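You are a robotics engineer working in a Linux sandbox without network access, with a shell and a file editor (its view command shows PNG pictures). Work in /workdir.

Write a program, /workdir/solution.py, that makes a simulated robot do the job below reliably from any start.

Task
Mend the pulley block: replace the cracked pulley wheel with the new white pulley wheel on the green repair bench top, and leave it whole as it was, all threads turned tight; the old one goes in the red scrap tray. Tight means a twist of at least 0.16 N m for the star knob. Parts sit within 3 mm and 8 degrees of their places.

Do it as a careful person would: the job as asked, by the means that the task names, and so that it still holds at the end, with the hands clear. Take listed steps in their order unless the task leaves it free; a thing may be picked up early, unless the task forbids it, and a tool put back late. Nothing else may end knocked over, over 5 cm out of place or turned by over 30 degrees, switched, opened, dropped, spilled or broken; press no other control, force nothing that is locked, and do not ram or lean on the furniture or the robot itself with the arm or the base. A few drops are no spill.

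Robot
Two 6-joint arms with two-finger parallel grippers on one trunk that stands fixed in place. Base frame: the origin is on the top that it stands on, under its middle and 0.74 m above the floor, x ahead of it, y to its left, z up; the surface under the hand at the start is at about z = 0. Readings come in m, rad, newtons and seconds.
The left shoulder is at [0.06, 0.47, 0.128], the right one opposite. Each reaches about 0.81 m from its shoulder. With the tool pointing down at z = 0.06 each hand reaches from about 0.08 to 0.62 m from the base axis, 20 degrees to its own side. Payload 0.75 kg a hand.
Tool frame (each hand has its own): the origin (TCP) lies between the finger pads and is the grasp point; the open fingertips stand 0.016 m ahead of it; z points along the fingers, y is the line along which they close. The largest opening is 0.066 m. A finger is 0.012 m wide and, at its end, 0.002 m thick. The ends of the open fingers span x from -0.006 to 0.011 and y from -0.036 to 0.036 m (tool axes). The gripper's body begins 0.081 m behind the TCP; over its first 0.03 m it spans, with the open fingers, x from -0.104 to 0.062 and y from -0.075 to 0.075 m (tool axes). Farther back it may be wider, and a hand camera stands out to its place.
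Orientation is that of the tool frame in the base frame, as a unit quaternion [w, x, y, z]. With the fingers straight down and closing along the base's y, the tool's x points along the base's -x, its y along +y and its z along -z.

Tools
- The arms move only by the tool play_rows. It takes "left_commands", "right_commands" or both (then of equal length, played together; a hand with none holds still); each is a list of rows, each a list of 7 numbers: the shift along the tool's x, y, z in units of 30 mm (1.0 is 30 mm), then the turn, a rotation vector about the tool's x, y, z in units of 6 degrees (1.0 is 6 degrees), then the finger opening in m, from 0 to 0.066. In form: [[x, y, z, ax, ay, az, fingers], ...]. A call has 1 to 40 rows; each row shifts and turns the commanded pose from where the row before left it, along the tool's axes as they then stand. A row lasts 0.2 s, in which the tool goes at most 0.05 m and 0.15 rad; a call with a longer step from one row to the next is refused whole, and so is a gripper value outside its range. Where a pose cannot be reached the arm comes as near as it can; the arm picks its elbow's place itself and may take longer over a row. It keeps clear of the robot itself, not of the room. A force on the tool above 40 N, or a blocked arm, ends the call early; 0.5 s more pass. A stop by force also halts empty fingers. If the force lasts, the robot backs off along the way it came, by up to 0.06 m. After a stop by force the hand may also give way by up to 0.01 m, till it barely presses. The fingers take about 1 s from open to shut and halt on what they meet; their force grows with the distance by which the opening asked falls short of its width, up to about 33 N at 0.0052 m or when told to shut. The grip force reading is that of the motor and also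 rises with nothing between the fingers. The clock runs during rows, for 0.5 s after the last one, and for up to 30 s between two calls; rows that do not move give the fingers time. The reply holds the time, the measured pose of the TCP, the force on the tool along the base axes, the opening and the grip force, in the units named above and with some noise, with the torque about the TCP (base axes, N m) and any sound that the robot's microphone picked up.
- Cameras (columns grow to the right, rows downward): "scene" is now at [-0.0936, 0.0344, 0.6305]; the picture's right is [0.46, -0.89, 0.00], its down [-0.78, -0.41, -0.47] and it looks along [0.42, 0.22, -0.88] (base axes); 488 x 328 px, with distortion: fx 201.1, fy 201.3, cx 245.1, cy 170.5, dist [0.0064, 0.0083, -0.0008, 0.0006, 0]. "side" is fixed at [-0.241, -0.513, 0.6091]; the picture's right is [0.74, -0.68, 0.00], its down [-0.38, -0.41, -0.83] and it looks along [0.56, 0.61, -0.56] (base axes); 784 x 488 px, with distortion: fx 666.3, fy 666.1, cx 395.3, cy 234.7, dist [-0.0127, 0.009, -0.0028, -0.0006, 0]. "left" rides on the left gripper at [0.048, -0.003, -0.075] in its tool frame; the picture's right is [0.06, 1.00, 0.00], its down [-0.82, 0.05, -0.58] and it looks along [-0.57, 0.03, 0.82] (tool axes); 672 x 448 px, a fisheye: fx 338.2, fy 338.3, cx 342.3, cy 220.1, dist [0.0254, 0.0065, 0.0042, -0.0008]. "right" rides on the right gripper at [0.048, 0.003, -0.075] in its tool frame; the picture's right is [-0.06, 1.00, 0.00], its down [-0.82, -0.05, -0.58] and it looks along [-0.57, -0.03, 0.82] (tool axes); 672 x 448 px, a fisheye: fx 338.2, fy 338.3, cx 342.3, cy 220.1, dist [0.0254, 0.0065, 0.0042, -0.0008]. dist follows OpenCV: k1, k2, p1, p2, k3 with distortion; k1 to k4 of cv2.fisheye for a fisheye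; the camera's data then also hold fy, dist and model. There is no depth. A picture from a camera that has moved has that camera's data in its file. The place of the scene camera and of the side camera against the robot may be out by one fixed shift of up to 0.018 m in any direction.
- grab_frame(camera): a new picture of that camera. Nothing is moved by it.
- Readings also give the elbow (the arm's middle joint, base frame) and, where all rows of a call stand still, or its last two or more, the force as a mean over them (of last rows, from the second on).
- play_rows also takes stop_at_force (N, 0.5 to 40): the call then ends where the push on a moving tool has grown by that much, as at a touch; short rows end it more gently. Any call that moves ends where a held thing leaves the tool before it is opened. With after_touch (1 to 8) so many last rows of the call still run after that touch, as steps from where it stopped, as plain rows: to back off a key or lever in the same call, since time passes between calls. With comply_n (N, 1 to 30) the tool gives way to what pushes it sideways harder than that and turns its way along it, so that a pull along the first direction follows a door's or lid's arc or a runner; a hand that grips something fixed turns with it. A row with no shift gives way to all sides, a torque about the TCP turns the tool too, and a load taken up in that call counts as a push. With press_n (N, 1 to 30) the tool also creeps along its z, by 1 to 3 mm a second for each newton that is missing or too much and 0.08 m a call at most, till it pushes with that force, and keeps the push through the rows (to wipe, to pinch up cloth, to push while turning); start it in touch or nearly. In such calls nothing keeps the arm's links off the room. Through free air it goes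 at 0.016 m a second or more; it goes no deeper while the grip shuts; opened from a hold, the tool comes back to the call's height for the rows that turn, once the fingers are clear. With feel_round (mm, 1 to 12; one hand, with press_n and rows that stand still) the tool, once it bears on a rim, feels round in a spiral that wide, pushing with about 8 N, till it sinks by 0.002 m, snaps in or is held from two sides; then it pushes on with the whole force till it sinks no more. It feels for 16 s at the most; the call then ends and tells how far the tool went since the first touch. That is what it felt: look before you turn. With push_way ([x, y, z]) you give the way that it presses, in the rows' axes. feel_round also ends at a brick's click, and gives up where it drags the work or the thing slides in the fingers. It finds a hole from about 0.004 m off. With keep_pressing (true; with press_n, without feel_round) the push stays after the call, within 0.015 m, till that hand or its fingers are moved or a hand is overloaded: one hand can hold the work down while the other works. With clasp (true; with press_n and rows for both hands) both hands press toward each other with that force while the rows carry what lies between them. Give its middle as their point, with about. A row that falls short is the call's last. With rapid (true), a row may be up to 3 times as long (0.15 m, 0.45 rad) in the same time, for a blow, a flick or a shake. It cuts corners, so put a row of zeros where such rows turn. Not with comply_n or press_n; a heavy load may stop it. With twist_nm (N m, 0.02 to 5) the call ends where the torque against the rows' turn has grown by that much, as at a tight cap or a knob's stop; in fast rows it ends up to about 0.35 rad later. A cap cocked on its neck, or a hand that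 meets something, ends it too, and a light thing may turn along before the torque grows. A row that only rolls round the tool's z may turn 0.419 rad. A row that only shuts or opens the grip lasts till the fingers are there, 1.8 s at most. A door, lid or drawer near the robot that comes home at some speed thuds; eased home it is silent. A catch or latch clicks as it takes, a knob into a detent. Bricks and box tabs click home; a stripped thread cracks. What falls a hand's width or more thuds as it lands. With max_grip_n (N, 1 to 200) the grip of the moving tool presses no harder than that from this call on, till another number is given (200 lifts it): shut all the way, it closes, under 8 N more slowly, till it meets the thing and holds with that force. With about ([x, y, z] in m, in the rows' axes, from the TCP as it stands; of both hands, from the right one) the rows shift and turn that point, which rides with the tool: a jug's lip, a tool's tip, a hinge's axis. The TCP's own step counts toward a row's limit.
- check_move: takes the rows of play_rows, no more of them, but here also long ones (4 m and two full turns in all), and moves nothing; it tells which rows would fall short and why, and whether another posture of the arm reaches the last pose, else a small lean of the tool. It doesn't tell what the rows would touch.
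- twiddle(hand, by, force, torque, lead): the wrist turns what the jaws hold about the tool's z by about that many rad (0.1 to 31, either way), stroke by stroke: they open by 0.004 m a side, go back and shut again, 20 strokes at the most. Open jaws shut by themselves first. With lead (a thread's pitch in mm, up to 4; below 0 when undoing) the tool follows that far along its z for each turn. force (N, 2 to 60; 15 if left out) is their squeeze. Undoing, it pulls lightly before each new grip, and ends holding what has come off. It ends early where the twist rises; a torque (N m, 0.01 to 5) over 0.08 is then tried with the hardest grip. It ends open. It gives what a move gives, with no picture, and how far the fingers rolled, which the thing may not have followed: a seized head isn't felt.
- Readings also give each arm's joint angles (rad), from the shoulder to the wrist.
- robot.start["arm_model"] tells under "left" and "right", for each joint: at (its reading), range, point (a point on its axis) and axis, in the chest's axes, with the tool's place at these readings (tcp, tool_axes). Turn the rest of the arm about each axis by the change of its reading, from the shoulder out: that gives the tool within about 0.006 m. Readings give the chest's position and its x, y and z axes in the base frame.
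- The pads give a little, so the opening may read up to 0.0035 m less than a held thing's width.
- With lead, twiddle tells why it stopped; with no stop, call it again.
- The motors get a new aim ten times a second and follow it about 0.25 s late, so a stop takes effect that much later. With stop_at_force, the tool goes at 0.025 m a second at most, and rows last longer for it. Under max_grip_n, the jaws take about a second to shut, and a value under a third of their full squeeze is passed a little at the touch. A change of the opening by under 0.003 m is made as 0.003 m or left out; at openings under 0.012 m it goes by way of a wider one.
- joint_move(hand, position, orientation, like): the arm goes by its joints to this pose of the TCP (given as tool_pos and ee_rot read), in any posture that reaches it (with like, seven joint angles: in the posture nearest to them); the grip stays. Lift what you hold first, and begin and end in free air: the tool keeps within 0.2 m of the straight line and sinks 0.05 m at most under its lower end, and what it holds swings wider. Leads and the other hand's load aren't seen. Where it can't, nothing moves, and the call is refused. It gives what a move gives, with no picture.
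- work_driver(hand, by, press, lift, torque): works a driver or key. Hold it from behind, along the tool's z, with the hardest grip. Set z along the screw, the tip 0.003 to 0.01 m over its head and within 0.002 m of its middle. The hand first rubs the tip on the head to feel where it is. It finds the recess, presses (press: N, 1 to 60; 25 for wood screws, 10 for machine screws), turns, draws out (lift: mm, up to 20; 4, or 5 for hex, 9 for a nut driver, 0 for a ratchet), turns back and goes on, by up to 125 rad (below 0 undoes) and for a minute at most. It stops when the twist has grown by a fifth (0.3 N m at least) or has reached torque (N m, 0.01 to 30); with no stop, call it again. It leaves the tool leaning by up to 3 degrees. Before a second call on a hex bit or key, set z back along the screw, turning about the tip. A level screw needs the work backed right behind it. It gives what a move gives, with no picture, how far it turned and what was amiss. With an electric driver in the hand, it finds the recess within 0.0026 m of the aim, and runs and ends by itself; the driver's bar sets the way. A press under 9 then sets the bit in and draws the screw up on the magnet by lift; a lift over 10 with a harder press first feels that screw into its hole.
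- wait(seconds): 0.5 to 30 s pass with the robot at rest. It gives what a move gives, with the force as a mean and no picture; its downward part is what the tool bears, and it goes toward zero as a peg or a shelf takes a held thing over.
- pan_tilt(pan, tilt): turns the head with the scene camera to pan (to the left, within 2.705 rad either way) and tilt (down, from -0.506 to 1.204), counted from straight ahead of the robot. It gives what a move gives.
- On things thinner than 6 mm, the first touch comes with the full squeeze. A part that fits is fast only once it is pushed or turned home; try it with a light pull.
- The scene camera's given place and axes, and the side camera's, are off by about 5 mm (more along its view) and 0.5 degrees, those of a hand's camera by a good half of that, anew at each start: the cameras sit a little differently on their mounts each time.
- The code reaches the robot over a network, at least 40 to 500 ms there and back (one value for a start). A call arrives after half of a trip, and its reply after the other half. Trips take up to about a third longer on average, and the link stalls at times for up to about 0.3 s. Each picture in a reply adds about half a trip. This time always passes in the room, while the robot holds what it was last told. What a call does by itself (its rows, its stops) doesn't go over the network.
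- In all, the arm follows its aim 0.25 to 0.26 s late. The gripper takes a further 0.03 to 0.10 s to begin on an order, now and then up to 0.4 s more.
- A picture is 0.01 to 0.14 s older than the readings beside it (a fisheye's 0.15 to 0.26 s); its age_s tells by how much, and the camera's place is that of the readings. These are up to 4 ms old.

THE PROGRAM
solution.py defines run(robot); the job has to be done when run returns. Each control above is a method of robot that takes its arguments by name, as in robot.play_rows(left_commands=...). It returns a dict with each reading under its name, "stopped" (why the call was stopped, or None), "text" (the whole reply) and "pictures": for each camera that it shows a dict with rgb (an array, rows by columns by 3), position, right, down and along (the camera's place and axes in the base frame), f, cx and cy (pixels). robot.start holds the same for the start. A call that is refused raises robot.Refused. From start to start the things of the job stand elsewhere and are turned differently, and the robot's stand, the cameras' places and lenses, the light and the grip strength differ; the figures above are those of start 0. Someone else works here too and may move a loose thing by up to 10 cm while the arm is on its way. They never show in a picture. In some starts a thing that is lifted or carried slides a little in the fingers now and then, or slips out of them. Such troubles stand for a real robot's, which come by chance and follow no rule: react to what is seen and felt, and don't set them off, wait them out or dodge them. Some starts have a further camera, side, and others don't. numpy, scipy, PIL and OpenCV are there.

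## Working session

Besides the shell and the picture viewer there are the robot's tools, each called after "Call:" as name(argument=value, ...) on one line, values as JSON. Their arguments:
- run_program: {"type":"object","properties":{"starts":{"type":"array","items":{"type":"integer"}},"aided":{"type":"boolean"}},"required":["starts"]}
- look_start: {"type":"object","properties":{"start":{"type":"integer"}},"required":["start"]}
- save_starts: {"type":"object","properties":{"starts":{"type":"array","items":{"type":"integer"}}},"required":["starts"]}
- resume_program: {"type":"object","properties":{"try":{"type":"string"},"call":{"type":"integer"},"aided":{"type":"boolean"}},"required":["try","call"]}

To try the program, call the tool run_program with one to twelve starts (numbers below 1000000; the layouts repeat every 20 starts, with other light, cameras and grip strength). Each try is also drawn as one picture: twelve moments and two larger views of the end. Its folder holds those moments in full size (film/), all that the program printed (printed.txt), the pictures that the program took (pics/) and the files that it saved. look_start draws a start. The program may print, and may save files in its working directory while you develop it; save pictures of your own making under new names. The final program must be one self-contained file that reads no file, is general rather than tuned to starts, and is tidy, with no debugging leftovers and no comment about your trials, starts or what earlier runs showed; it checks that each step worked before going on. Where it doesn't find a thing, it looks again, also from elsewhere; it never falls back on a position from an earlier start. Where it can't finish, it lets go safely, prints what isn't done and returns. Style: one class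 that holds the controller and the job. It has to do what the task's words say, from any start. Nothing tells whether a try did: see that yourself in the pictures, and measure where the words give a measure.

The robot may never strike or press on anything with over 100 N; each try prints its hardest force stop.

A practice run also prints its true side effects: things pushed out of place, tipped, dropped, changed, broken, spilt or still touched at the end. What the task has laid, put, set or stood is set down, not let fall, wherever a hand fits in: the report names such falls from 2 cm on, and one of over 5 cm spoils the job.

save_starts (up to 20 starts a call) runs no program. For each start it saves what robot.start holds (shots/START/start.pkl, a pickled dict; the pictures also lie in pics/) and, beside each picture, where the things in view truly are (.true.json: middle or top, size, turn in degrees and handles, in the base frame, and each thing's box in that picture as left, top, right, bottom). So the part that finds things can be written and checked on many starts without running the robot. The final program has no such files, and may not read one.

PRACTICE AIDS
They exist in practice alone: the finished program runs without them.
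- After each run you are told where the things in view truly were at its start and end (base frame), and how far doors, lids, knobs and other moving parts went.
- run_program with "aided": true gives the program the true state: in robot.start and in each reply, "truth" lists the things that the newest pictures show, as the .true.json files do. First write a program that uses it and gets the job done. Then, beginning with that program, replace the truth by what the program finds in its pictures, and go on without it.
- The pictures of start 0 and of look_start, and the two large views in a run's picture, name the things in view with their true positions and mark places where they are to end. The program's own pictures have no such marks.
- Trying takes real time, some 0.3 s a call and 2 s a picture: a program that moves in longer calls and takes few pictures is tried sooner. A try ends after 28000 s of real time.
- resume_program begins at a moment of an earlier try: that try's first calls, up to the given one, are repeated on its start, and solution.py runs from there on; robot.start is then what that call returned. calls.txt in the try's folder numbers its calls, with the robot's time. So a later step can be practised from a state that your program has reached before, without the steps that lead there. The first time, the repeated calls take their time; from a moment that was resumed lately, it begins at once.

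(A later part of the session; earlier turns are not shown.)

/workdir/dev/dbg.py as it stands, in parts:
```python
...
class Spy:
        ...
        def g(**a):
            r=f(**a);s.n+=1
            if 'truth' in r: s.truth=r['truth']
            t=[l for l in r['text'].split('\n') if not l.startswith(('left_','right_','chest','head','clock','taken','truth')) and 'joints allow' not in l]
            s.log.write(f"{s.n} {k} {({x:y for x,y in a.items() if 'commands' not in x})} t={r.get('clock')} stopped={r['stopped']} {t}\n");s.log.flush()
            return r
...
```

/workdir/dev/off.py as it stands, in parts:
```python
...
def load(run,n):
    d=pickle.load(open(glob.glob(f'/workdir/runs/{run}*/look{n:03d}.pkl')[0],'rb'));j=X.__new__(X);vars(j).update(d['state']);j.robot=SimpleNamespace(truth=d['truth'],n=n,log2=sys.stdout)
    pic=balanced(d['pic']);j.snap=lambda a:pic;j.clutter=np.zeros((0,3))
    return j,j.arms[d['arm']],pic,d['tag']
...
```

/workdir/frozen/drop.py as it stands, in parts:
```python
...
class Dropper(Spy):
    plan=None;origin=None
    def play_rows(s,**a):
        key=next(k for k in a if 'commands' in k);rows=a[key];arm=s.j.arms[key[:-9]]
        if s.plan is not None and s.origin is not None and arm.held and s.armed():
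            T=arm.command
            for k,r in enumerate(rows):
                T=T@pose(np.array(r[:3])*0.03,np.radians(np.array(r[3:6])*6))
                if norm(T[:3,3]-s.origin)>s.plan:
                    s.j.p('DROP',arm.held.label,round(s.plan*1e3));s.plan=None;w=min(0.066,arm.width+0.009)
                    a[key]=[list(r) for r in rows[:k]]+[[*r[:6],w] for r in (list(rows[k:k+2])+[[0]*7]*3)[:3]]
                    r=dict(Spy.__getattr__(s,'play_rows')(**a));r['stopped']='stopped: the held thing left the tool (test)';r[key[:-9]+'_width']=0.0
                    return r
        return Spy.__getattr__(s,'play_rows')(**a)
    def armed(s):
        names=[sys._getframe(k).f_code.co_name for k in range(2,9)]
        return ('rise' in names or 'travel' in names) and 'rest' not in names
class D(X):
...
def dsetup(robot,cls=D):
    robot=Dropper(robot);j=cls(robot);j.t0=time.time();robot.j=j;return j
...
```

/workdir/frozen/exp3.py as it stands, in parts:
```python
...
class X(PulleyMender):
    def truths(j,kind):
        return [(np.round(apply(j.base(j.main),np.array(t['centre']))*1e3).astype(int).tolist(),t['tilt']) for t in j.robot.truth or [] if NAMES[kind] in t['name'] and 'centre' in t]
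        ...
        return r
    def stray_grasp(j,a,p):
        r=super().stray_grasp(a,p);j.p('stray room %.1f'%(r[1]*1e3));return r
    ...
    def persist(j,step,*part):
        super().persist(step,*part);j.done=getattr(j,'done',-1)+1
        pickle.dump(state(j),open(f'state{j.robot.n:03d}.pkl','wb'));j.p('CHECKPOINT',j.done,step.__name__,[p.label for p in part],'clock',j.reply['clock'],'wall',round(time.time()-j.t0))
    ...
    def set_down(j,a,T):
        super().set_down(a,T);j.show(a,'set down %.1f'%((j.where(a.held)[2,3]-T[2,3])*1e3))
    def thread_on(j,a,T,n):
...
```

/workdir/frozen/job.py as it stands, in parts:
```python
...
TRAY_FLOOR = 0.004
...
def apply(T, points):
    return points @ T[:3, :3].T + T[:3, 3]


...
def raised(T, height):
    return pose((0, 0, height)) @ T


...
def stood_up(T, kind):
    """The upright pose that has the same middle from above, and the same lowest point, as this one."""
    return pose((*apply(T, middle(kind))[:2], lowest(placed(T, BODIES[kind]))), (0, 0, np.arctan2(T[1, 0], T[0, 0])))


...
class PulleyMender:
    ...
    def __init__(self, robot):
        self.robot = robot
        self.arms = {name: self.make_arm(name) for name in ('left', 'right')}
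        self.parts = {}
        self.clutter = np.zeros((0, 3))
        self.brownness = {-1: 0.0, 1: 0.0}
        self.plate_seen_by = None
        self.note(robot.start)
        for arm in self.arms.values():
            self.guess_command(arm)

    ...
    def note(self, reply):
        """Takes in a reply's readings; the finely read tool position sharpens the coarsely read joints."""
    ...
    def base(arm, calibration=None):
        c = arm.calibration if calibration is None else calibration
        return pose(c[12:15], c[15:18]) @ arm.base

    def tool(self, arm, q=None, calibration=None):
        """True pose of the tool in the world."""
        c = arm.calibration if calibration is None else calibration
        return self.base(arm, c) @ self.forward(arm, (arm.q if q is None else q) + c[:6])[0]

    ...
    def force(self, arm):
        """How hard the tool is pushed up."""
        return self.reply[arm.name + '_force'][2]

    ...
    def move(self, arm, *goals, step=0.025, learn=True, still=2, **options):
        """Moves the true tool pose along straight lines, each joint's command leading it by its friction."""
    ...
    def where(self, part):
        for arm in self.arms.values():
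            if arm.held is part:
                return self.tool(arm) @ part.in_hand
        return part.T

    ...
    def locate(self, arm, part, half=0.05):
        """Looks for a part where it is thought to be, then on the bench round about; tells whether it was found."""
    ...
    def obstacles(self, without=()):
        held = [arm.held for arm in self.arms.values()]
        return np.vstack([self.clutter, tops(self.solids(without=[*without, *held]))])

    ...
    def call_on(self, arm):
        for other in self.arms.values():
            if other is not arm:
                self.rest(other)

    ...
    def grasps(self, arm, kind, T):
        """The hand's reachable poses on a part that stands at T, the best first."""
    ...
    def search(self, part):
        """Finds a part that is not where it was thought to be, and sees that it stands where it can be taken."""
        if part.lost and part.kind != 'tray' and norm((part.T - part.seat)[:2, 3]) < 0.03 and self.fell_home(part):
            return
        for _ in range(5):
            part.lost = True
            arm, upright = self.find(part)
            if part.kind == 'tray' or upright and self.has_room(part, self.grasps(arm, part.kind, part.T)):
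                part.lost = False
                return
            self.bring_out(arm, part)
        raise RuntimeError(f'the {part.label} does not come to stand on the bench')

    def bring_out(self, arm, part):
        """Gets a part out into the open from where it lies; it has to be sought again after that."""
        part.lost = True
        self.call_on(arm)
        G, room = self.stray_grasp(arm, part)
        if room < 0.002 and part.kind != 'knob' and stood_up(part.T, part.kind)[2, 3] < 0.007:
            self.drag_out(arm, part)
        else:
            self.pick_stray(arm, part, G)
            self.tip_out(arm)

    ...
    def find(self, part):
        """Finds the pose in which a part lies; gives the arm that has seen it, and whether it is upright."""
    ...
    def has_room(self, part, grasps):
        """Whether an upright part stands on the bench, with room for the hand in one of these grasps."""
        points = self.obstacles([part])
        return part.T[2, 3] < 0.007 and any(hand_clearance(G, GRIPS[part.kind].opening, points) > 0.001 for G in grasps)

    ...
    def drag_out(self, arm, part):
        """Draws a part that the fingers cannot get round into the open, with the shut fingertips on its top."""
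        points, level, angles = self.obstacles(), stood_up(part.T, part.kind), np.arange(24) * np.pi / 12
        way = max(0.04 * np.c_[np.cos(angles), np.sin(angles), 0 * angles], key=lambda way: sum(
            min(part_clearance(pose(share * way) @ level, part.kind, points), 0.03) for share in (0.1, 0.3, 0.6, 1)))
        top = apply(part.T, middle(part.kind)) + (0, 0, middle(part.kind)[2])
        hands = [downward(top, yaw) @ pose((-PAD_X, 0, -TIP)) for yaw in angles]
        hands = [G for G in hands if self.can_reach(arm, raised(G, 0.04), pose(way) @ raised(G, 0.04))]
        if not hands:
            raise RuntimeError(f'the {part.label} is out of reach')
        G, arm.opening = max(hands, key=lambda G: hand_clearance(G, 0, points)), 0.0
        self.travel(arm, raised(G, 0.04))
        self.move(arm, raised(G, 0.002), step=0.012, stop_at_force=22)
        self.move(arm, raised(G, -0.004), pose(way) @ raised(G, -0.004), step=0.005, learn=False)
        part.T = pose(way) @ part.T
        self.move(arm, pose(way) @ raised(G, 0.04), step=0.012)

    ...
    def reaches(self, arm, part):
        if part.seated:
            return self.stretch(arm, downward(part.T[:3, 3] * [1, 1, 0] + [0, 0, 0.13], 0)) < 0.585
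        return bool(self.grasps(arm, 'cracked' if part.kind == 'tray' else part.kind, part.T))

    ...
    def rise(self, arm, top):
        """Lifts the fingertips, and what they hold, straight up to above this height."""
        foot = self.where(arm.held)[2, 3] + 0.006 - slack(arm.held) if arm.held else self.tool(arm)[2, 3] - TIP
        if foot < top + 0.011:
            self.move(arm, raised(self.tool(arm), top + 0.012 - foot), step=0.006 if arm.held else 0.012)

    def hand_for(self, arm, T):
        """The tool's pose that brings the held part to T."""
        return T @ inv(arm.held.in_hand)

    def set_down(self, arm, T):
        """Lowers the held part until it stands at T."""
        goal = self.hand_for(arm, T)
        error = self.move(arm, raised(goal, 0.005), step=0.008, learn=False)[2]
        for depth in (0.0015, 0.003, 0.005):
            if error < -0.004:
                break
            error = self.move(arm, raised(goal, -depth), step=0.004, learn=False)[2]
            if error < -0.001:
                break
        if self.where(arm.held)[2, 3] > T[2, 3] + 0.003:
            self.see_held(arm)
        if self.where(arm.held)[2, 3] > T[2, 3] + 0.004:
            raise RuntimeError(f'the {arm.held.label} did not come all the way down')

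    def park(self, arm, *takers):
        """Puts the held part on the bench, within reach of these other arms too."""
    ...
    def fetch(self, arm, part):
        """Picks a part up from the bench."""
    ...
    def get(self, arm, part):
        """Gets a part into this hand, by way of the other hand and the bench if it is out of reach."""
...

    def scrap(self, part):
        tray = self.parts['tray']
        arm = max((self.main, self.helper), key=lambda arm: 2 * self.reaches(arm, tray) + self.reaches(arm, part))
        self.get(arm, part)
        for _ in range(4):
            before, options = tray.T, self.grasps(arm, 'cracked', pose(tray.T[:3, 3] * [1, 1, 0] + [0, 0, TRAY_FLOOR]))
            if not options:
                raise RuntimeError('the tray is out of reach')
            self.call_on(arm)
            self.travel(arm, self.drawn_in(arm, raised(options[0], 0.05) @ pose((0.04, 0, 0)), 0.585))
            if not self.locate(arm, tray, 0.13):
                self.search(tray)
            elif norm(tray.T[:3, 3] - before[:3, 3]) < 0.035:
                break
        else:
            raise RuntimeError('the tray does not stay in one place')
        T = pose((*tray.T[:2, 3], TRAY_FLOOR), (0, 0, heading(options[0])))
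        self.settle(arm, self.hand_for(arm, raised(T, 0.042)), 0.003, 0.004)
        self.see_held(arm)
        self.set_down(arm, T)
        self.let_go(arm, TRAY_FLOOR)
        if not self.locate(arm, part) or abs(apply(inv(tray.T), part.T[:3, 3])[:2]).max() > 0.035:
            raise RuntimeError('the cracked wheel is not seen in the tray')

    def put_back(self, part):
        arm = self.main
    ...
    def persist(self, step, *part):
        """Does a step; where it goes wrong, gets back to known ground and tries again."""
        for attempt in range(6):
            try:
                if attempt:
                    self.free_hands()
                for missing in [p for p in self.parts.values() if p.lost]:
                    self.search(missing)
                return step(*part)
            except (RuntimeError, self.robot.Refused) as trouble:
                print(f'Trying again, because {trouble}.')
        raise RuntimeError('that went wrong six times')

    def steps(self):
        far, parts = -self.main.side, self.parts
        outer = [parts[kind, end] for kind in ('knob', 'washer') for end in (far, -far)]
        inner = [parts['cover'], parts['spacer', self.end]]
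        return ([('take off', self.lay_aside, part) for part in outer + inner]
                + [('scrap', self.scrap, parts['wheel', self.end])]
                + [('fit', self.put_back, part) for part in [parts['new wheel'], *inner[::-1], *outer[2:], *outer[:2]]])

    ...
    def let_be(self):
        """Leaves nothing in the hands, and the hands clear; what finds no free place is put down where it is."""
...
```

```bash
cd /workdir && sed -n 165,250p runs/039_start173/calls.txt | awk '{printf "%s:%s:%s  ", $1,$2,substr($4,1,4)} END{print ""}'; cat mont.py; ls runs/039_start173/pics/*.png | tail -24 | xargs -n1 basename | tr '\n' ' '; python3 mont.py view/a.png 4 0.5 $(ls runs/039_start173/pics/*_right.png | tail -23 | head -16)
```

```text
165:423.9:play  166:425.6:play  167:429.5:play  168:429.9:grab  169:434.4:play  170:434.8:grab  171:439.5:play  172:439.9:grab  173:447.3:play  174:450.1:play  175:453.6:play  176:455.7:play  177:458.0:play  178:458.4:grab  179:462.8:play  180:463.2:grab  181:468.1:play  182:468.5:grab  183:473.0:play  184:475.8:play  185:479.3:play  186:481.4:play  187:483.7:play  188:484.1:grab  189:488.5:play  190:488.9:grab  191:494.4:play  192:494.8:grab  193:498.8:play  194:501.6:play  195:505.1:play  196:506.9:play  197:509.2:play  198:509.6:grab  199:514.1:play  200:514.5:grab  201:519.0:play  202:519.4:grab  203:524.6:play  204:525.0:grab  205:526.6:play  206:528.8:play  207:530.1:play  208:533.1:play  209:534.4:play  210:535.7:play  211:537.8:play  212:540.0:play  213:540.4:grab  214:541.9:play  215:544.1:play  216:546.6:play  217:547.9:play  218:549.2:play  219:551.3:play  220:553.5:play  221:553.9:grab  222:555.4:play  223:557.7:play  224:558.9:play  225:561.4:play  226:562.7:play  227:564.0:play  228:566.0:play  229:568.2:play  230:568.6:grab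  231:570.2:play  232:571.5:play  233:573.9:play  234:575.1:play  235:576.4:play  236:578.9:play  237:580.2:play  238:581.5:play  239:583.6:play  240:585.8:play  241:586.2:grab  242:587.7:play  243:590.0:play  244:592.4:play  245:593.7:play  246:595.0:play  247:597.1:play  248:598.4:play  249:599.6:play  250:603.8:play  
import sys,cv2,numpy as np,os
def mont(files,out,cols=3,scale=1.0,crop=None,labels=None):
    ims=[]
    for i,f in enumerate(files):
        im=cv2.imread(f) if isinstance(f,str) else f
        if crop: im=im[crop[1]:crop[3],crop[0]:crop[2]]
        if ims and (np.array(im.shape[:2])!=sh).any(): im=cv2.resize(im,(int(sh[1]),int(sh[0])),interpolation=cv2.INTER_CUBIC)
        sh=np.array(im.shape[:2])
        im=cv2.resize(im,None,fx=scale,fy=scale,interpolation=cv2.INTER_CUBIC if scale>=1 else cv2.INTER_AREA)
        lab=labels[i] if labels else (os.path.basename(f) if isinstance(f,str) else str(i))
        cv2.putText(im,lab,(4,14),0,0.5,(0,255,255),1); ims.append(im)
    while len(ims)%cols: ims.append(np.zeros_like(ims[0]))
    cv2.imwrite(out,np.vstack([np.hstack(ims[r:r+cols]) for r in range(0,len(ims),cols)]))
if __name__=='__main__':
    mont(sys.argv[4:],sys.argv[1],int(sys.argv[2]),float(sys.argv[3]))
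159_right.png 169_right.png 175_right.png 177_right.png 184_right.png 193_right.png 195_right.png 206_right.png 208_right.png 210_right.png 217_right.png 219_right.png 221_right.png 228_right.png 230_right.png 232_right.png 239_right.png 241_right.png 243_right.png 245_right.png 255_right.png 263_right.png 273_right.png 285_right.png 
```

View /workdir/view/a.png

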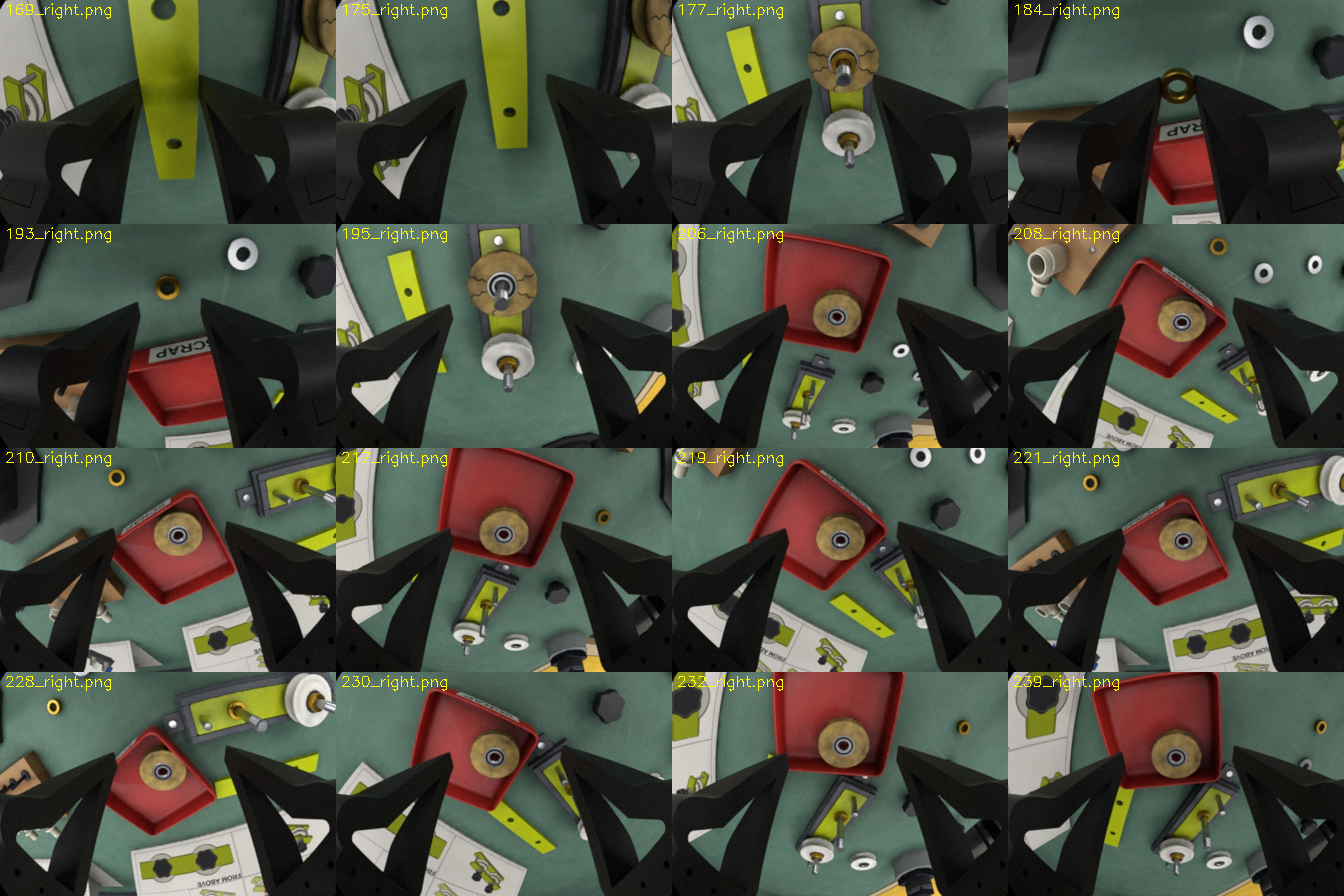

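```bash
cd /workdir && sed -n 205,316p runs/039_start175/calls.txt | awk '{printf "%s:%s:%s ", $1,$2,substr($4,1,1)} END{print ""}'; python3 - <<'E'
import json,glob,os,numpy as np
for f in sorted(glob.glob('/workdir/runs/039_start175/pics/*_left.json')):
    p=json.load(open(f));print(os.path.basename(f),np.round(np.array(p['position'])*1e3,1),np.round(p['along'],3))
E
python3 mont.py view/a.png 4 0.5 $(ls runs/039_start175/pics/*_left.png | tail -n +7 | head -12)
```

```text
205:432.6:p 206:433.5:p 207:434.5:p 208:435.5:p 209:437.5:p 210:438.5:p 211:440.6:p 212:445.9:p 213:445.9:g 214:448.1:p 215:449.7:p 216:449.7:g 217:452.7:p 218:457.3:p 219:457.4:g 220:459.6:p 221:461.0:p 222:461.7:p 223:462.7:p 224:464.5:p 225:464.5:g 226:465.6:p 227:467.7:p 228:467.8:g 229:468.9:p 230:469.8:p 231:470.8:p 232:472.8:p 233:473.8:p 234:474.8:p 235:475.7:p 236:476.7:p 237:477.6:p 238:479.8:p 239:484.8:p 240:484.9:g 241:487.1:p 242:487.1:g 243:489.9:p 244:494.5:p 245:494.6:g 246:496.5:p 247:497.9:p 248:498.7:p 249:499.6:p 250:501.4:p 251:501.4:g 252:502.5:p 253:504.7:p 254:504.8:g 255:505.8:p 256:507.7:p 257:508.7:p 258:510.9:p 259:515.7:p 260:515.7:g 261:517.9:p 262:517.9:g 263:520.6:p 264:525.2:p 265:525.3:g 266:527.5:p 267:528.8:p 268:529.6:p 269:530.6:p 270:532.3:p 271:532.4:g 272:533.4:p 273:535.6:p 274:535.6:g 275:536.7:p 276:538.6:p 277:539.6:p 278:541.8:p 279:547.0:p 280:547.0:g 281:549.2:p 282:549.3:g 283:552.1:p 284:556.7:p 285:556.8:g 286:558.9:p 287:560.3:p 288:561.1:p 289:562.2:p 290:564.0:p 291:564.0:g 292:565.1:p 293:567.2:p 294:567.3:g 295:568.4:p 296:570.2:p 297:571.2:p 298:573.4:p 299:578.6:p 300:578.6:g 301:580.8:p 302:580.9:g 303:583.6:p 304:588.2:p 305:588.3:g 306:590.5:p 307:591.9:p 308:592.6:p 309:593.6:p 310:595.3:p 311:595.4:g 312:596.4:p 313:597.4:p 314:598.5:p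 315:599.5:p 316:603.5:p 
000_left.json [298.2  69.1 305.4] [ 0.565  0.046 -0.824]
008_left.json [233.   87.7 244.4] [ 0.022 -0.562 -0.827]
011_left.json [112.9 -17.4 225.5] [ 0.539  0.055 -0.841]
013_left.json [244.7 168.6 172.4] [ 0.039 -0.587 -0.809]
016_left.json [304.4  92.  223.8] [-0.306 -0.526 -0.794]
018_left.json [239.5  22.1 210.1] [ 0.021 -0.584 -0.812]
215_left.json [ 95.5 216.9 134.6] [ 0.186 -0.543 -0.819]
225_left.json [120.1 -52.7 132.6] [ 0.537  0.063 -0.841]
227_left.json [121.  -57.4 110.1] [ 0.54   0.043 -0.84 ]
230_left.json [180.  177.1 135.5] [ 0.042 -0.588 -0.808]
237_left.json [179.2 173.4 134.8] [ 0.039 -0.58  -0.814]
240_left.json [169.2 169.9 134.6] [ 0.188 -0.546 -0.816]
249_left.json [118.8 -50.6 138.4] [ 0.538  0.052 -0.841]
253_left.json [118.5 -55.4 102.3] [ 0.538  0.043 -0.842]
256_left.json [179.3 177.1 131.1] [ 0.039 -0.579 -0.814]
262_left.json [178.7 176.7 134.4] [ 0.041 -0.575 -0.817]
265_left.json [168.8 172.  134.8] [ 0.188 -0.544 -0.818]
278_left.json [118.6 -51.4 138. ] [ 0.54  0.05 -0.84]
280_left.json [120.5 -54.4 110.7] [ 0.541  0.046 -0.84 ]
283_left.json [178.2 176.2 129.7] [ 0.038 -0.573 -0.819]
290_left.json [178.5 172.5 134.2] [ 0.04  -0.578 -0.815]
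293_left.json [166.4 171.8 134.8] [ 0.193 -0.546 -0.815]
299_left.json [118.9 -50.6 137.1] [ 0.541  0.05  -0.84 ]
301_left.json [119.  -55.  108.9] [ 0.542  0.045 -0.839]
305_left.json [179.4 175.9 131.3] [ 0.037 -0.577 -0.816]
311_left.json [177.3 176.1 137.8] [ 0.039 -0.572 -0.82 ]
314_left.json [167.9 172.3 135.2] [ 0.19  -0.545 -0.817]
320_left.json [117.1 -49.8 138. ] [ 0.542  0.054 -0.838]
322_left.json [120.3 -54.8 109. ] [ 0.542  0.044 -0.839]
326_left.json [178.8 177.4 132.4] [ 0.039 -0.579 -0.815]
332_left.json [179.3 176.4 135.4] [ 0.037 -0.577 -0.816]
335_left.json [169.2 174.7 134.3] [ 0.187 -0.546 -0.817]
341_left.json [118.3 -50.4 137.7] [ 0.54   0.052 -0.84 ]
343_left.json [118.9 -54.9 108.5] [ 0.541  0.047 -0.84 ]
347_left.json [179.1 176.1 130.6] [ 0.04  -0.575 -0.817]
353_left.json [176.9 176.7 136.1] [ 0.046 -0.585 -0.81 ]
```

View /workdir/view/a.png

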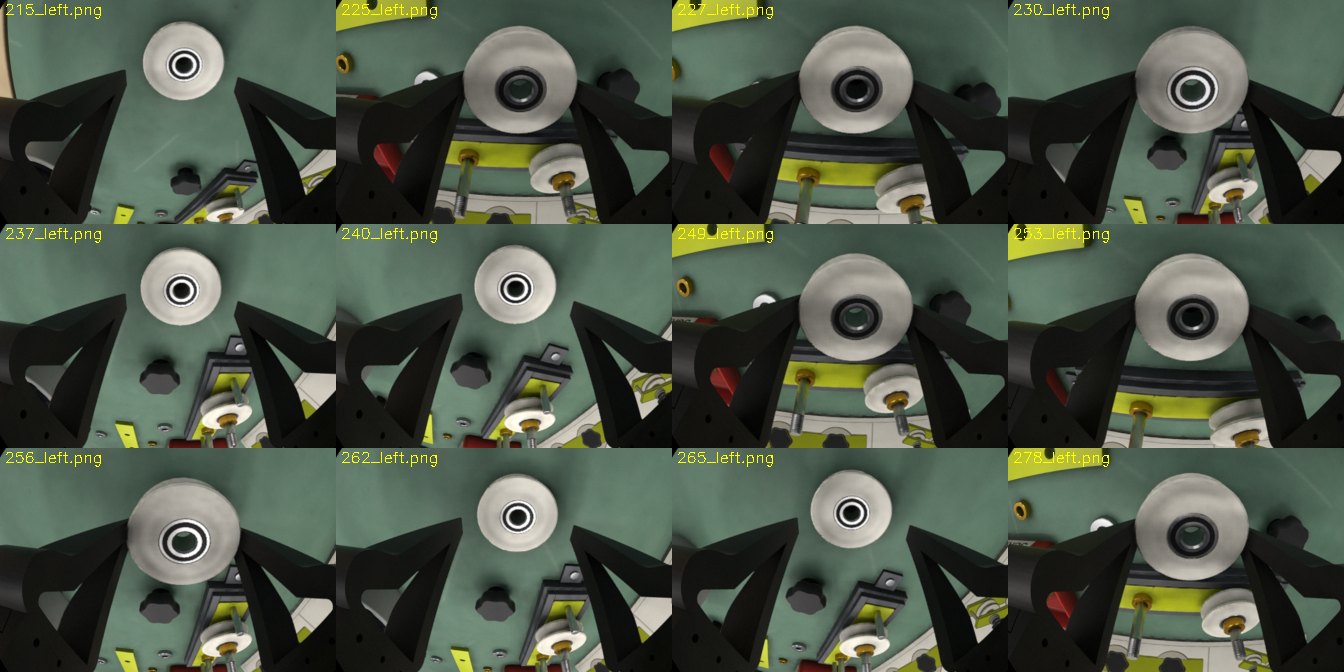

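```bash
cd /workdir && cat > solution.py <<'E'
import numpy as np
def run(robot):
    def show(tag,r): print(tag,r['clock'],np.round(np.array(r['left_tool_pos'])*1e3,1),'F',r['left_force'],'q',r['left_joint angles'],'w',r['left_width'],r.get('stopped'))
    show('start',robot.start);print(robot.start['text'][:300])
    w=0.0
    for k in range(12):
        r=robot.play_rows(left_commands=[[0,0,0.002/0.03,0,0,0,w],[0,0,0,0,0,0,w],[0,0,0,0,0,0,w]],max_grip_n=20);show('down %d'%(2*k+2),r)
        if r['left_force'][2]>30: break
    for k in range(8):
        r=robot.play_rows(left_commands=[[0,0,-0.005/0.03,0,0,0,w],[0,0,0,0,0,0,w],[0,0,0,0,0,0,w]],max_grip_n=20);show('up %d'%(5*k+5),r)
E
```

```text
(no output)
```

Call:
resume_program(try="039_start175", call=241)

```text
start 175: the program ran to its end; ended at 510 s after 20 calls; force stops 0; side effects: pb wheel is still touched; picture: runs/040_start175/film.png
truly, at the start (base frame, m): white pulley wheel middle [0.25, 0.001, 0.037], turned -90.0 degrees; white pulley wheel middle [0.115, 0.176, 0.009], turned 48.0 degrees; cover plate middle [0.25, -0.042, 0.058], turned -90.0 degrees; thick washer middle [0.25, 0.001, 0.066], turned -90.0 degrees; thick washer middle [0.25, -0.085, 0.066], turned -90.0 degrees; star knob middle [0.25, 0.001, 0.084], turned -90.0 degrees; star knob middle [0.25, -0.085, 0.084], turned -90.0 degrees; cracked pulley wheel middle [0.25, -0.085, 0.037], turned -90.0 degrees; red scrap tray top [0.256, -0.242, 0.004], turned -92.0 degrees; pulley leaflet middle [0.466, 0.001, 0.133], turned -93.0 degrees; axle plate middle [0.25, -0.042, 0.047], turned -90.0 degrees; red scrap tray middle [0.256, -0.242, 0.016], turned -92.0 degrees; valve stem middle [0.23,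 -0.387, 0.041], turned -90.0 degrees; tap body middle [0.318, -0.412, 0.032], turned -90.0 degrees; valve stem middle [0.23, -0.432, 0.041], turned -90.0 degrees; black gasket middle [0.23, -0.474, 0.039], turned -90.0 degrees
truly, at the end (base frame, m): brass spacer middle [0.249, 0.0, 0.05], turned -90.0 degrees; white pulley wheel middle [0.249, 0.0, 0.037], turned -90.0 degrees; brass spacer middle [0.25, -0.086, 0.024], turned -90.0 degrees; brass spacer middle [0.16, -0.213, 0.004], turned -180.0 degrees; white pulley wheel middle [0.161, -0.047, 0.017], turned 93.0 degrees; cover plate middle [0.112, -0.202, 0.004], turned -90.0 degrees; thick washer middle [0.049, -0.189, 0.004], turned -90.0 degrees; thick washer middle [0.184, -0.118, 0.004], turned 180.0 degrees; star knob middle [0.173, 0.036, 0.014], turned -120.0 degrees; star knob middle [0.027, -0.131, 0.014], turned -60.0 degrees; cracked pulley wheel middle [0.257, -0.241, 0.013], turned -135.0 degrees; red scrap tray top [0.256, -0.242, 0.004], turned -92.0 degrees; axle plate middle [0.25, -0.043, 0.047], turned -90.0 degrees; valve stem middle [0.23, -0.387, 0.041], turned -90.0 degrees; tap body middle [0.318, -0.412, 0.032], turned -90.0 degrees; valve stem middle [0.23, -0.432, 0.041], turned -90.0 degrees
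truly, parts that move: yellow welcome box lid flap turns from 90 (shut) to 0 (open) degrees: 0 at the start, 0 to 0 on the way, 0 at the end; yellow welcome box right lid wing turns from 90 (shut) to 0 (open) degrees: 0 at the start, 0 to 0 on the way, 0 at the end; yellow welcome box lid turns from 90 (shut) to 0 (open) degrees: 0 at the start, 0 to 0 on the way, 0 at the end
]
left_mean force: [-0.14, -0.06, 1.66]
left_ft_torque: [0.17, -0.02, 0.0]
left_width: 0.0573
left_gripper_force: 18.3
left_joint angles: [1.356, 0.712, 0.0, 1.14, 0.042, 1.281
down 2 488.2 [165.1 -51.   31.9] F [-0.6, -1.7, 2.0] q [1.356, 0.712, 0.0, 1.145, 0.044, 1.272, 1.386] w 0.0573 None
down 4 489.4 [165.2 -51.1  29.7] F [0.1, -1.4, 1.7] q [1.356, 0.716, 0.0, 1.147, 0.044, 1.267, 1.386] w 0.0573 None
down 6 490.6 [165.4 -50.6  26.4] F [-0.2, 1.7, 0.8] q [1.356, 0.721, 0.0, 1.148, 0.044, 1.265, 1.386] w 0.0573 None
down 8 491.7 [165.3 -51.4  25.9] F [0.2, -0.9, 1.5] q [1.356, 0.721, 0.0, 1.148, 0.044, 1.26, 1.386] w 0.0573 None
down 10 493.0 [165.2 -51.6  23.6] F [0.5, -0.6, 1.0] q [1.356, 0.726, 0.0, 1.148, 0.044, 1.257, 1.386] w 0.0573 None
down 12 494.2 [165.1 -51.8  22.5] F [0.7, 0.3, 7.3] q [1.356, 0.728, 0.0, 1.148, 0.044, 1.255, 1.386] w 0.0573 None
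down 14 495.4 [165.2 -52.3  22.4] F [-0.3, -2.6, 8.6] q [1.356, 0.728, 0.0, 1.15, 0.044, 1.251, 1.386] w 0.0573 None
down 16 496.5 [165.5 -52.6  22.5] F [-0.2, -0.6, 9.8] q [1.356, 0.728, 0.0, 1.15, 0.044, 1.248, 1.386] w 0.0573 None
down 18 497.7 [165.6 -53.1  22.4] F [-2.2, 1.2, 10.0] q [1.356, 0.728, 0.0, 1.15, 0.044, 1.246, 1.386] w 0.0573 None
down 20 498.8 [165.7 -54.1  22.1] F [0.2, 0.8, 11.3] q [1.356, 0.728, 0.0, 1.15, 0.044, 1.239, 1.386] w 0.0573 None
down 22 500.0 [165.8 -54.8  21.7] F [-0.1, 1.0, 15.7] q [1.356, 0.728, 0.0, 1.152, 0.044, 1.236, 1.384] w 0.0573 None
down 24 501.2 [165.9 -55.2  21.3] F [-0.6, -1.2, 18.0] q [1.356, 0.728, 0.0, 1.154, 0.044, 1.23, 1.384] w 0.0573 None
up 5 502.3 [165.9 -55.2  21.3] F [1.1, -4.1, 11.3] q [1.356, 0.728, 0.0, 1.154, 0.044, 1.23, 1.384] w 0.0573 None
up 10 503.5 [165.8 -54.5  21.4] F [0.1, -1.6, 4.9] q [1.356, 0.728, 0.0, 1.154, 0.044, 1.234, 1.384] w 0.0573 None
up 15 504.6 [165.2 -52.   21.9] F [-0.8, 1.1, 2.1] q [1.356, 0.726, 0.0, 1.154, 0.044, 1.248, 1.384] w 0.0573 None
up 20 505.8 [164.7 -49.5  22.2] F [-0.8, 4.4, -1.3] q [1.356, 0.726, 0.0, 1.152, 0.044, 1.262, 1.384] w 0.0573 None
up 25 506.9 [164.6 -47.4  22.8] F [-1.6, 3.0, -2.7] q [1.356, 0.726, 0.0, 1.15, 0.044, 1.274, 1.384] w 0.0573 None
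up 30 508.1 [164.8 -46.7  24.5] F [-1.6, 3.1, -2.6] q [1.354, 0.726, 0.0, 1.145, 0.044, 1.286, 1.384] w 0.0573 None
up 35 509.3 [164.7 -45.4  25.7] F [-0.2, 0.0, -4.0] q [1.354, 0.726, 0.0, 1.141, 0.044, 1.297, 1.384] w 0.0573 None
up 40 510.4 [164.8 -46.3  29.6] F [0.1, -3.3, -4.4] q [1.354, 0.724, 0.0, 1.129, 0.044, 1.312, 1.384] w 0.0573 None
```

```bash
cd /workdir && cat > solution.py <<'E'
def run(robot):
    robot.wait(seconds=1)
E
```

```text
(no output)
```

Call:
resume_program(try="039_start173", call=168)

```text
start 173: the program ran to its end; ended at 432 s after 1 calls; force stops 0; side effects: none; picture: runs/041_start173/film.png
truly, at the start (base frame, m): white pulley wheel middle [0.25, 0.0, 0.037], turned -90.0 degrees; white pulley wheel middle [0.125, 0.037, 0.009], turned 129.0 degrees; cover plate middle [0.25, -0.043, 0.058], turned -90.0 degrees; thick washer middle [0.25, 0.0, 0.066], turned -90.0 degrees; thick washer middle [0.25, -0.086, 0.066], turned -90.0 degrees; star knob middle [0.25, 0.0, 0.084], turned -90.0 degrees; star knob middle [0.25, -0.086, 0.084], turned -90.0 degrees; cracked pulley wheel middle [0.25, -0.085, 0.037], turned -90.0 degrees; red scrap tray top [0.286, -0.265, 0.004], turned -80.0 degrees; axle plate middle [0.25, -0.043, 0.047], turned -90.0 degrees; tap body middle [0.318, -0.412, 0.032], turned -90.0 degrees; red scrap tray middle [0.286, -0.265, 0.016], turned -80.0 degrees; valve stem middle [0.23, -0.388, 0.041], turned -90.0 degrees; valve stem middle [0.23, -0.433, 0.041], turned -90.0 degrees; tap body middle [0.318, -0.492, 0.032], turned -90.0 degrees; black gasket middle [0.23, -0.474, 0.039], turned -90.0 degrees
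truly, at the end (base frame, m): brass spacer middle [0.25, 0.0, 0.05], turned -90.0 degrees; white pulley wheel middle [0.25, 0.0, 0.037], turned -90.0 degrees; brass spacer middle [0.249, -0.086, 0.024], turned -90.0 degrees; brass spacer middle [0.171, -0.287, 0.004], turned 179.0 degrees; white pulley wheel middle [0.125, 0.037, 0.009], turned 129.0 degrees; cover plate middle [0.362, -0.037, 0.004], turned -91.0 degrees; thick washer middle [0.074, -0.191, 0.004], turned -90.0 degrees; thick washer middle [0.146, -0.228, 0.004], turned -91.0 degrees; star knob middle [0.015, -0.143, 0.014], turned -60.0 degrees; star knob middle [0.157, -0.155, 0.014], turned -15.0 degrees; cracked pulley wheel middle [0.26, -0.25, 0.013], turned 167.0 degrees; red scrap tray top [0.287, -0.266, 0.004], turned -80.0 degrees; red scrap tray middle [0.287, -0.266, 0.016], turned -80.0 degrees; valve stem middle [0.23, -0.388, 0.041], turned -90.0 degrees; tap body middle [0.318, -0.412, 0.032], turned -90.0 degrees; valve stem middle [0.23, -0.433, 0.041], turned -90.0 degrees
```

```bash
cd /workdir && python3 - <<'E'
s=open('job.py').read()
def rep(a,b):
    global s
    assert s.count(a)==1,(s.count(a),a)
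    s=s.replace(a,b)
rep('''        """Lowers the held part until it stands at T."""
        goal = self.hand_for(arm, T)
        error = self.move(arm, raised(goal, 0.005), step=0.008, learn=False)[2]
        for depth in (0.0015, 0.003, 0.005):
            if error < -0.004:
                break
            error = self.move(arm, raised(goal, -depth), step=0.004, learn=False)[2]
            if error < -0.001:
                break
''','''        """Lowers the held part until it stands at T; the aim sinks on for as long as the hand follows it."""
        goal, aim = self.hand_for(arm, T), 0.005
        height = aim - self.move(arm, raised(goal, aim), step=0.008, learn=False)[2]
        for _ in range(7):
            drop = np.clip(max(height, aim) + 0.0015, 0.0015, 0.0075)
            aim -= drop
            before, height = height, aim - self.move(arm, raised(goal, aim), step=0.004, learn=False)[2]
            if before - height < (drop - 0.001 if height < 0.002 else 0.3 * drop) or height < -0.004:
                break
''')
rep('''            arm, upright = self.find(part)
            if part.kind == 'tray' or upright and self.has_room(part, self.grasps(arm, part.kind, part.T)):
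                part.lost = False
                return
''','''            arm, upright = self.find(part)
            if part.kind == 'cracked':
                self.scrapped = self.in_tray(arm, part) and upright
            if (part.kind == 'tray' or part.kind == 'cracked' and self.scrapped
                    or upright and self.has_room(part, self.grasps(arm, part.kind, part.T))):
                part.lost = False
                return
''')
rep('''    def bring_out(self, arm, part):
''','''    def in_tray(self, arm, part):
        """Whether a hand's camera shows the tray round a part."""
        tray = self.parts['tray']
        return (norm((part.T - tray.T)[:2, 3]) < 0.2 and self.locate(arm, tray, 0.13)
                and abs(apply(inv(tray.T), part.T[:3, 3])[:2]).max() < 0.04)

    def bring_out(self, arm, part):
''')
rep('''        self.plate_seen_by = None
        self.note(robot.start)
''','''        self.plate_seen_by = None
        self.scrapped = False
        self.note(robot.start)
''')
rep('''    def scrap(self, part):
        tray = self.parts['tray']
''','''    def scrap(self, part):
        if self.scrapped:
            return
        tray = self.parts['tray']
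''')
rep('''        if not self.locate(arm, part) or abs(apply(inv(tray.T), part.T[:3, 3])[:2]).max() > 0.035:
            raise RuntimeError('the cracked wheel is not seen in the tray')
''','''        if not self.locate(arm, part) or abs(apply(inv(tray.T), part.T[:3, 3])[:2]).max() > 0.035:
            part.lost = True
            raise RuntimeError('the cracked wheel is not seen in the tray')
''')
rep('''        points, level, angles = self.obstacles(), stood_up(part.T, part.kind), np.arange(24) * np.pi / 12
        way = max(''','''        points, level, angles = self.obstacles(), stood_up(part.T, part.kind), np.arange(24) * np.pi / 12
        points = points[points[:, 2] > TRAY_FLOOR + 0.0005]
        way = max(''')
rep("for attempt in range(6):","for attempt in range(8):")
rep("'that went wrong six times'","'that went wrong eight times'")
open('job.py','w').write(s)
E
awk 'length>120' job.py; cat dev/dbg.py | head -60; for r in 130 132 134 135 136 137 138 139 149; do echo $r $(grep CHECKPOINT runs/037_start$r/log.txt | awk '{printf "%s:%s ", $3,$1}'); done; grep -h "set down" runs/037_*/log.txt | awk '{print $4}' | sort -n | awk '{a[NR]=$1} END{print NR,a[1],a[int(NR*.05)],a[int(NR*.5)],a[int(NR*.95)],a[NR]}'
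```

```text
import sys,pickle,time,copy,numpy as np,cv2
sys.path[:0]=['/workdir','/workdir/dev']
from job import *
np.set_printoptions(precision=2,suppress=True,linewidth=200)
class Spy:
    """counts calls, keeps texts"""
    def __init__(s,robot,n=0): s.r=robot;s.n=n;s.start=robot.start;s.Refused=robot.Refused;s.truth=None;s.log=open('texts.txt','w');s.log2=open('log.txt','w');s.jl=open('joints.pkl','wb')
    def __getattr__(s,k):
        f=getattr(s.r,k)
        def g(**a):
            r=f(**a);s.n+=1
            if 'truth' in r: s.truth=r['truth']
            t=[l for l in r['text'].split('\n') if not l.startswith(('left_','right_','chest','head','clock','taken','truth')) and 'joints allow' not in l]
            s.log.write(f"{s.n} {k} {({x:y for x,y in a.items() if 'commands' not in x})} t={r.get('clock')} stopped={r['stopped']} {t}\n");s.log.flush()
            return r
        return g
def state(j): return {k:v for k,v in vars(j).items() if k not in('robot',) and not callable(v)}
def draw(pic,Tc,solids,edges=None,z=2,box=None):
    im=cv2.resize(pic['rgb'][:,:,::-1],None,fx=z,fy=z,interpolation=cv2.INTER_CUBIC);o=Tc[:3,3]
    for s in solids:
        X,t=outline(s,o,0.001);dist=np.linalg.norm(X-o,axis=1);d,w=cast(solids,o,(X-o)/dist[:,None])
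        for p in project(pic,apply(inv(Tc),X[d>dist-0.0005])): 
            u,v=np.rint((p+.5)*z-.5).astype(int)
            if 0<=u<im.shape[1] and 0<=v<im.shape[0]: im[v:v+1+(z>2),u:u+1+(z>2)]=(255,0,255)
    if edges is not None:
        for p in edges.pixels: cv2.circle(im,tuple(np.rint((p+.5)*z-.5).astype(int)),1,(0,255,255),-1)
    return im if box is None else im[box[1]*z:box[3]*z,box[0]*z:box[2]*z]
130 0:25 1:56 2:127 3:141 4:179 5:228 6:268 7:319 8:361 9:402 10:441 11:460 12:481 13:563 14:625
132 0:25 1:58 2:89 3:103 4:133 5:187 6:213 7:268 8:312 9:353 10:397 11:445 12:466 13:509 14:590
134 0:25 1:149 2:185 3:239 4:275 5:289 6:317 7:350 8:389 9:447 10:502 11:543 12:581 13:644 14:710
135 0:25 1:59 2:107 3:140 4:156 5:190 6:249 7:267 8:306 9:349 10:475 11:547 12:583 13:653 14:705
136 0:25 1:76 2:109 3:125 4:140 5:225 6:257 7:290 8:312 9:359 10:386 11:426 12:447 13:501 14:565
137 0:25 1:61 2:109 3:147 4:183 5:232 6:247 7:300 8:362 9:396 10:425 11:465 12:487 13:537 14:601
138 0:25 1:95 2:125 3:143 4:190 5:215 6:229 7:282 8:321 9:359 10:378 11:413 12:450 13:516 14:575
139 0:25 1:72 2:104 3:120 4:136 5:163 6:177 7:224 8:264 9:286 10:327 11:376 12:422 13:522 14:586
149 0:25 1:150 2:183 3:198 4:213 5:240 6:333 7:354 8:397 9:436 10:460 11:502 12:548 13:630 14:700
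117 -1.5 -1.2 0.4 1.6 2.2
```

```bash
cd /workdir && python3 - <<'E'
s=open('job.py').read()
a='''            if part.kind == 'cracked':
                self.scrapped = self.in_tray(arm, part) and upright
            if (part.kind == 'tray' or part.kind == 'cracked' and self.scrapped
                    or upright and self.has_room(part, self.grasps(arm, part.kind, part.T))):
                part.lost = False
                return
'''
b='''            scrapped = part.kind == 'cracked' and self.in_tray(arm, part) and upright
            if scrapped or part.kind == 'tray' or upright and self.has_room(part, self.grasps(arm, part.kind, part.T)):
                part.lost, self.scrapped = False, self.scrapped or scrapped
                return
'''
assert a in s
open('job.py','w').write(s.replace(a,b))
s=open('dev/drop.py').read()
s=s.replace("plan=None;origin=None\n","plan=None;origin=None;near=False\n")
s=s.replace("if norm(T[:3,3]-s.origin)>s.plan:","if (norm((T[:3,3]-apply(inv(s.j.base(arm)),s.j.parts['tray'].T[:3,3]))[:2])<s.plan if s.near else norm(T[:3,3]-s.origin)>s.plan):")
s=s.replace("return ('rise' in names or 'travel' in names) and 'rest' not in names","return ('rise' in names or 'travel' in names or s.near and 'settle' in names) and 'rest' not in names")
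s+='''
def far_trial(j,seed,pdrop,low,high,rounds=3):
    rng=np.random.default_rng(seed);which=rng.random(14)<pdrop;plans=rng.uniform(low,high,14);R=j.robot
    for i,(verb,step,part) in list(enumerate(j.steps()))[j.done:]:
        R.origin=None;R.plan=plans[i] if which[i] else None
        if verb!='scrap': j.persist(step,part);continue
        for k in range(rounds):
            R.near=True;R.origin=None;R.plan=rng.uniform(0.03,0.095);j.persist(step,part);R.near=False;R.plan=None
            j.p('SCRAPPED',j.scrapped,apply(inv(j.parts['tray'].T),part.T[:3,3])*1e3,j.truths('cracked'),j.truths('tray'))
            tray=j.parts['tray'];arm=max((j.main,j.helper),key=lambda a:j.reaches(a,tray))
            if k==rounds-1 or not j.has_room(part,j.grasps(arm,'cracked',part.T)[:1]): break
            j.scrapped=False;j.fetch(arm,part);j.rise(arm,0.035);j.park(arm);j.done-=1
    j.call_on(None);print('DONE')
'''
open('dev/drop.py','w').write(s)
s=open('dev/exp3.py').read()
s=s.replace("    def stray_grasp(j,a,p):","    def in_tray(j,a,p):\n        r=super().in_tray(a,p);j.p('IN TRAY',r,apply(inv(j.parts['tray'].T),p.T[:3,3])*1e3);return r\n    def stray_grasp(j,a,p):")
s=s.replace("""        super().set_down(a,T);j.show(a,'set down %.1f'%((j.where(a.held)[2,3]-T[2,3])*1e3))""","""        m=j.move;H=[];p=a.held
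        def mv(a,g,**o): e=m(a,g,**o);H.append('%.1f>%.1f/%.0fN'%((g[2,3]-z0)*1e3,(j.tool(a)[2,3]-z0)*1e3,j.force(a)));return e
        z0=j.hand_for(a,T)[2,3];j.move=mv
        try: super().set_down(a,T)
        finally: del j.move;j.p('LOWER',a.name,p.label,'z%.0f'%(T[2,3]*1e3),*H)
        j.show(a,'set down %.1f'%((j.where(a.held)[2,3]-T[2,3])*1e3))""")
open('dev/exp3.py','w').write(s)
E
awk 'length>120' job.py; cp job.py dev/exp3.py dev/drop.py frozen/; cat > solution.py <<'E'
import sys; sys.path[:0]=['/workdir/frozen']
import job
sys.path[1:1]=['/workdir/dev']
from drop import *
def run(robot):
    seed=int(abs(robot.start['left_tool_pos'][0])*1e4)
    j=dsetup(robot)
    try:
        j.persist(j.prepare);far_trial(j,seed,0.4,0.08,0.2)
    except RuntimeError as e:
        print('GAVE UP',e);j.robot.plan=None;j.let_be()
E
python3 -c "
import sys;sys.path[:0]=['/workdir/frozen','/workdir/dev'];import drop"
```

```text
(no output)
```

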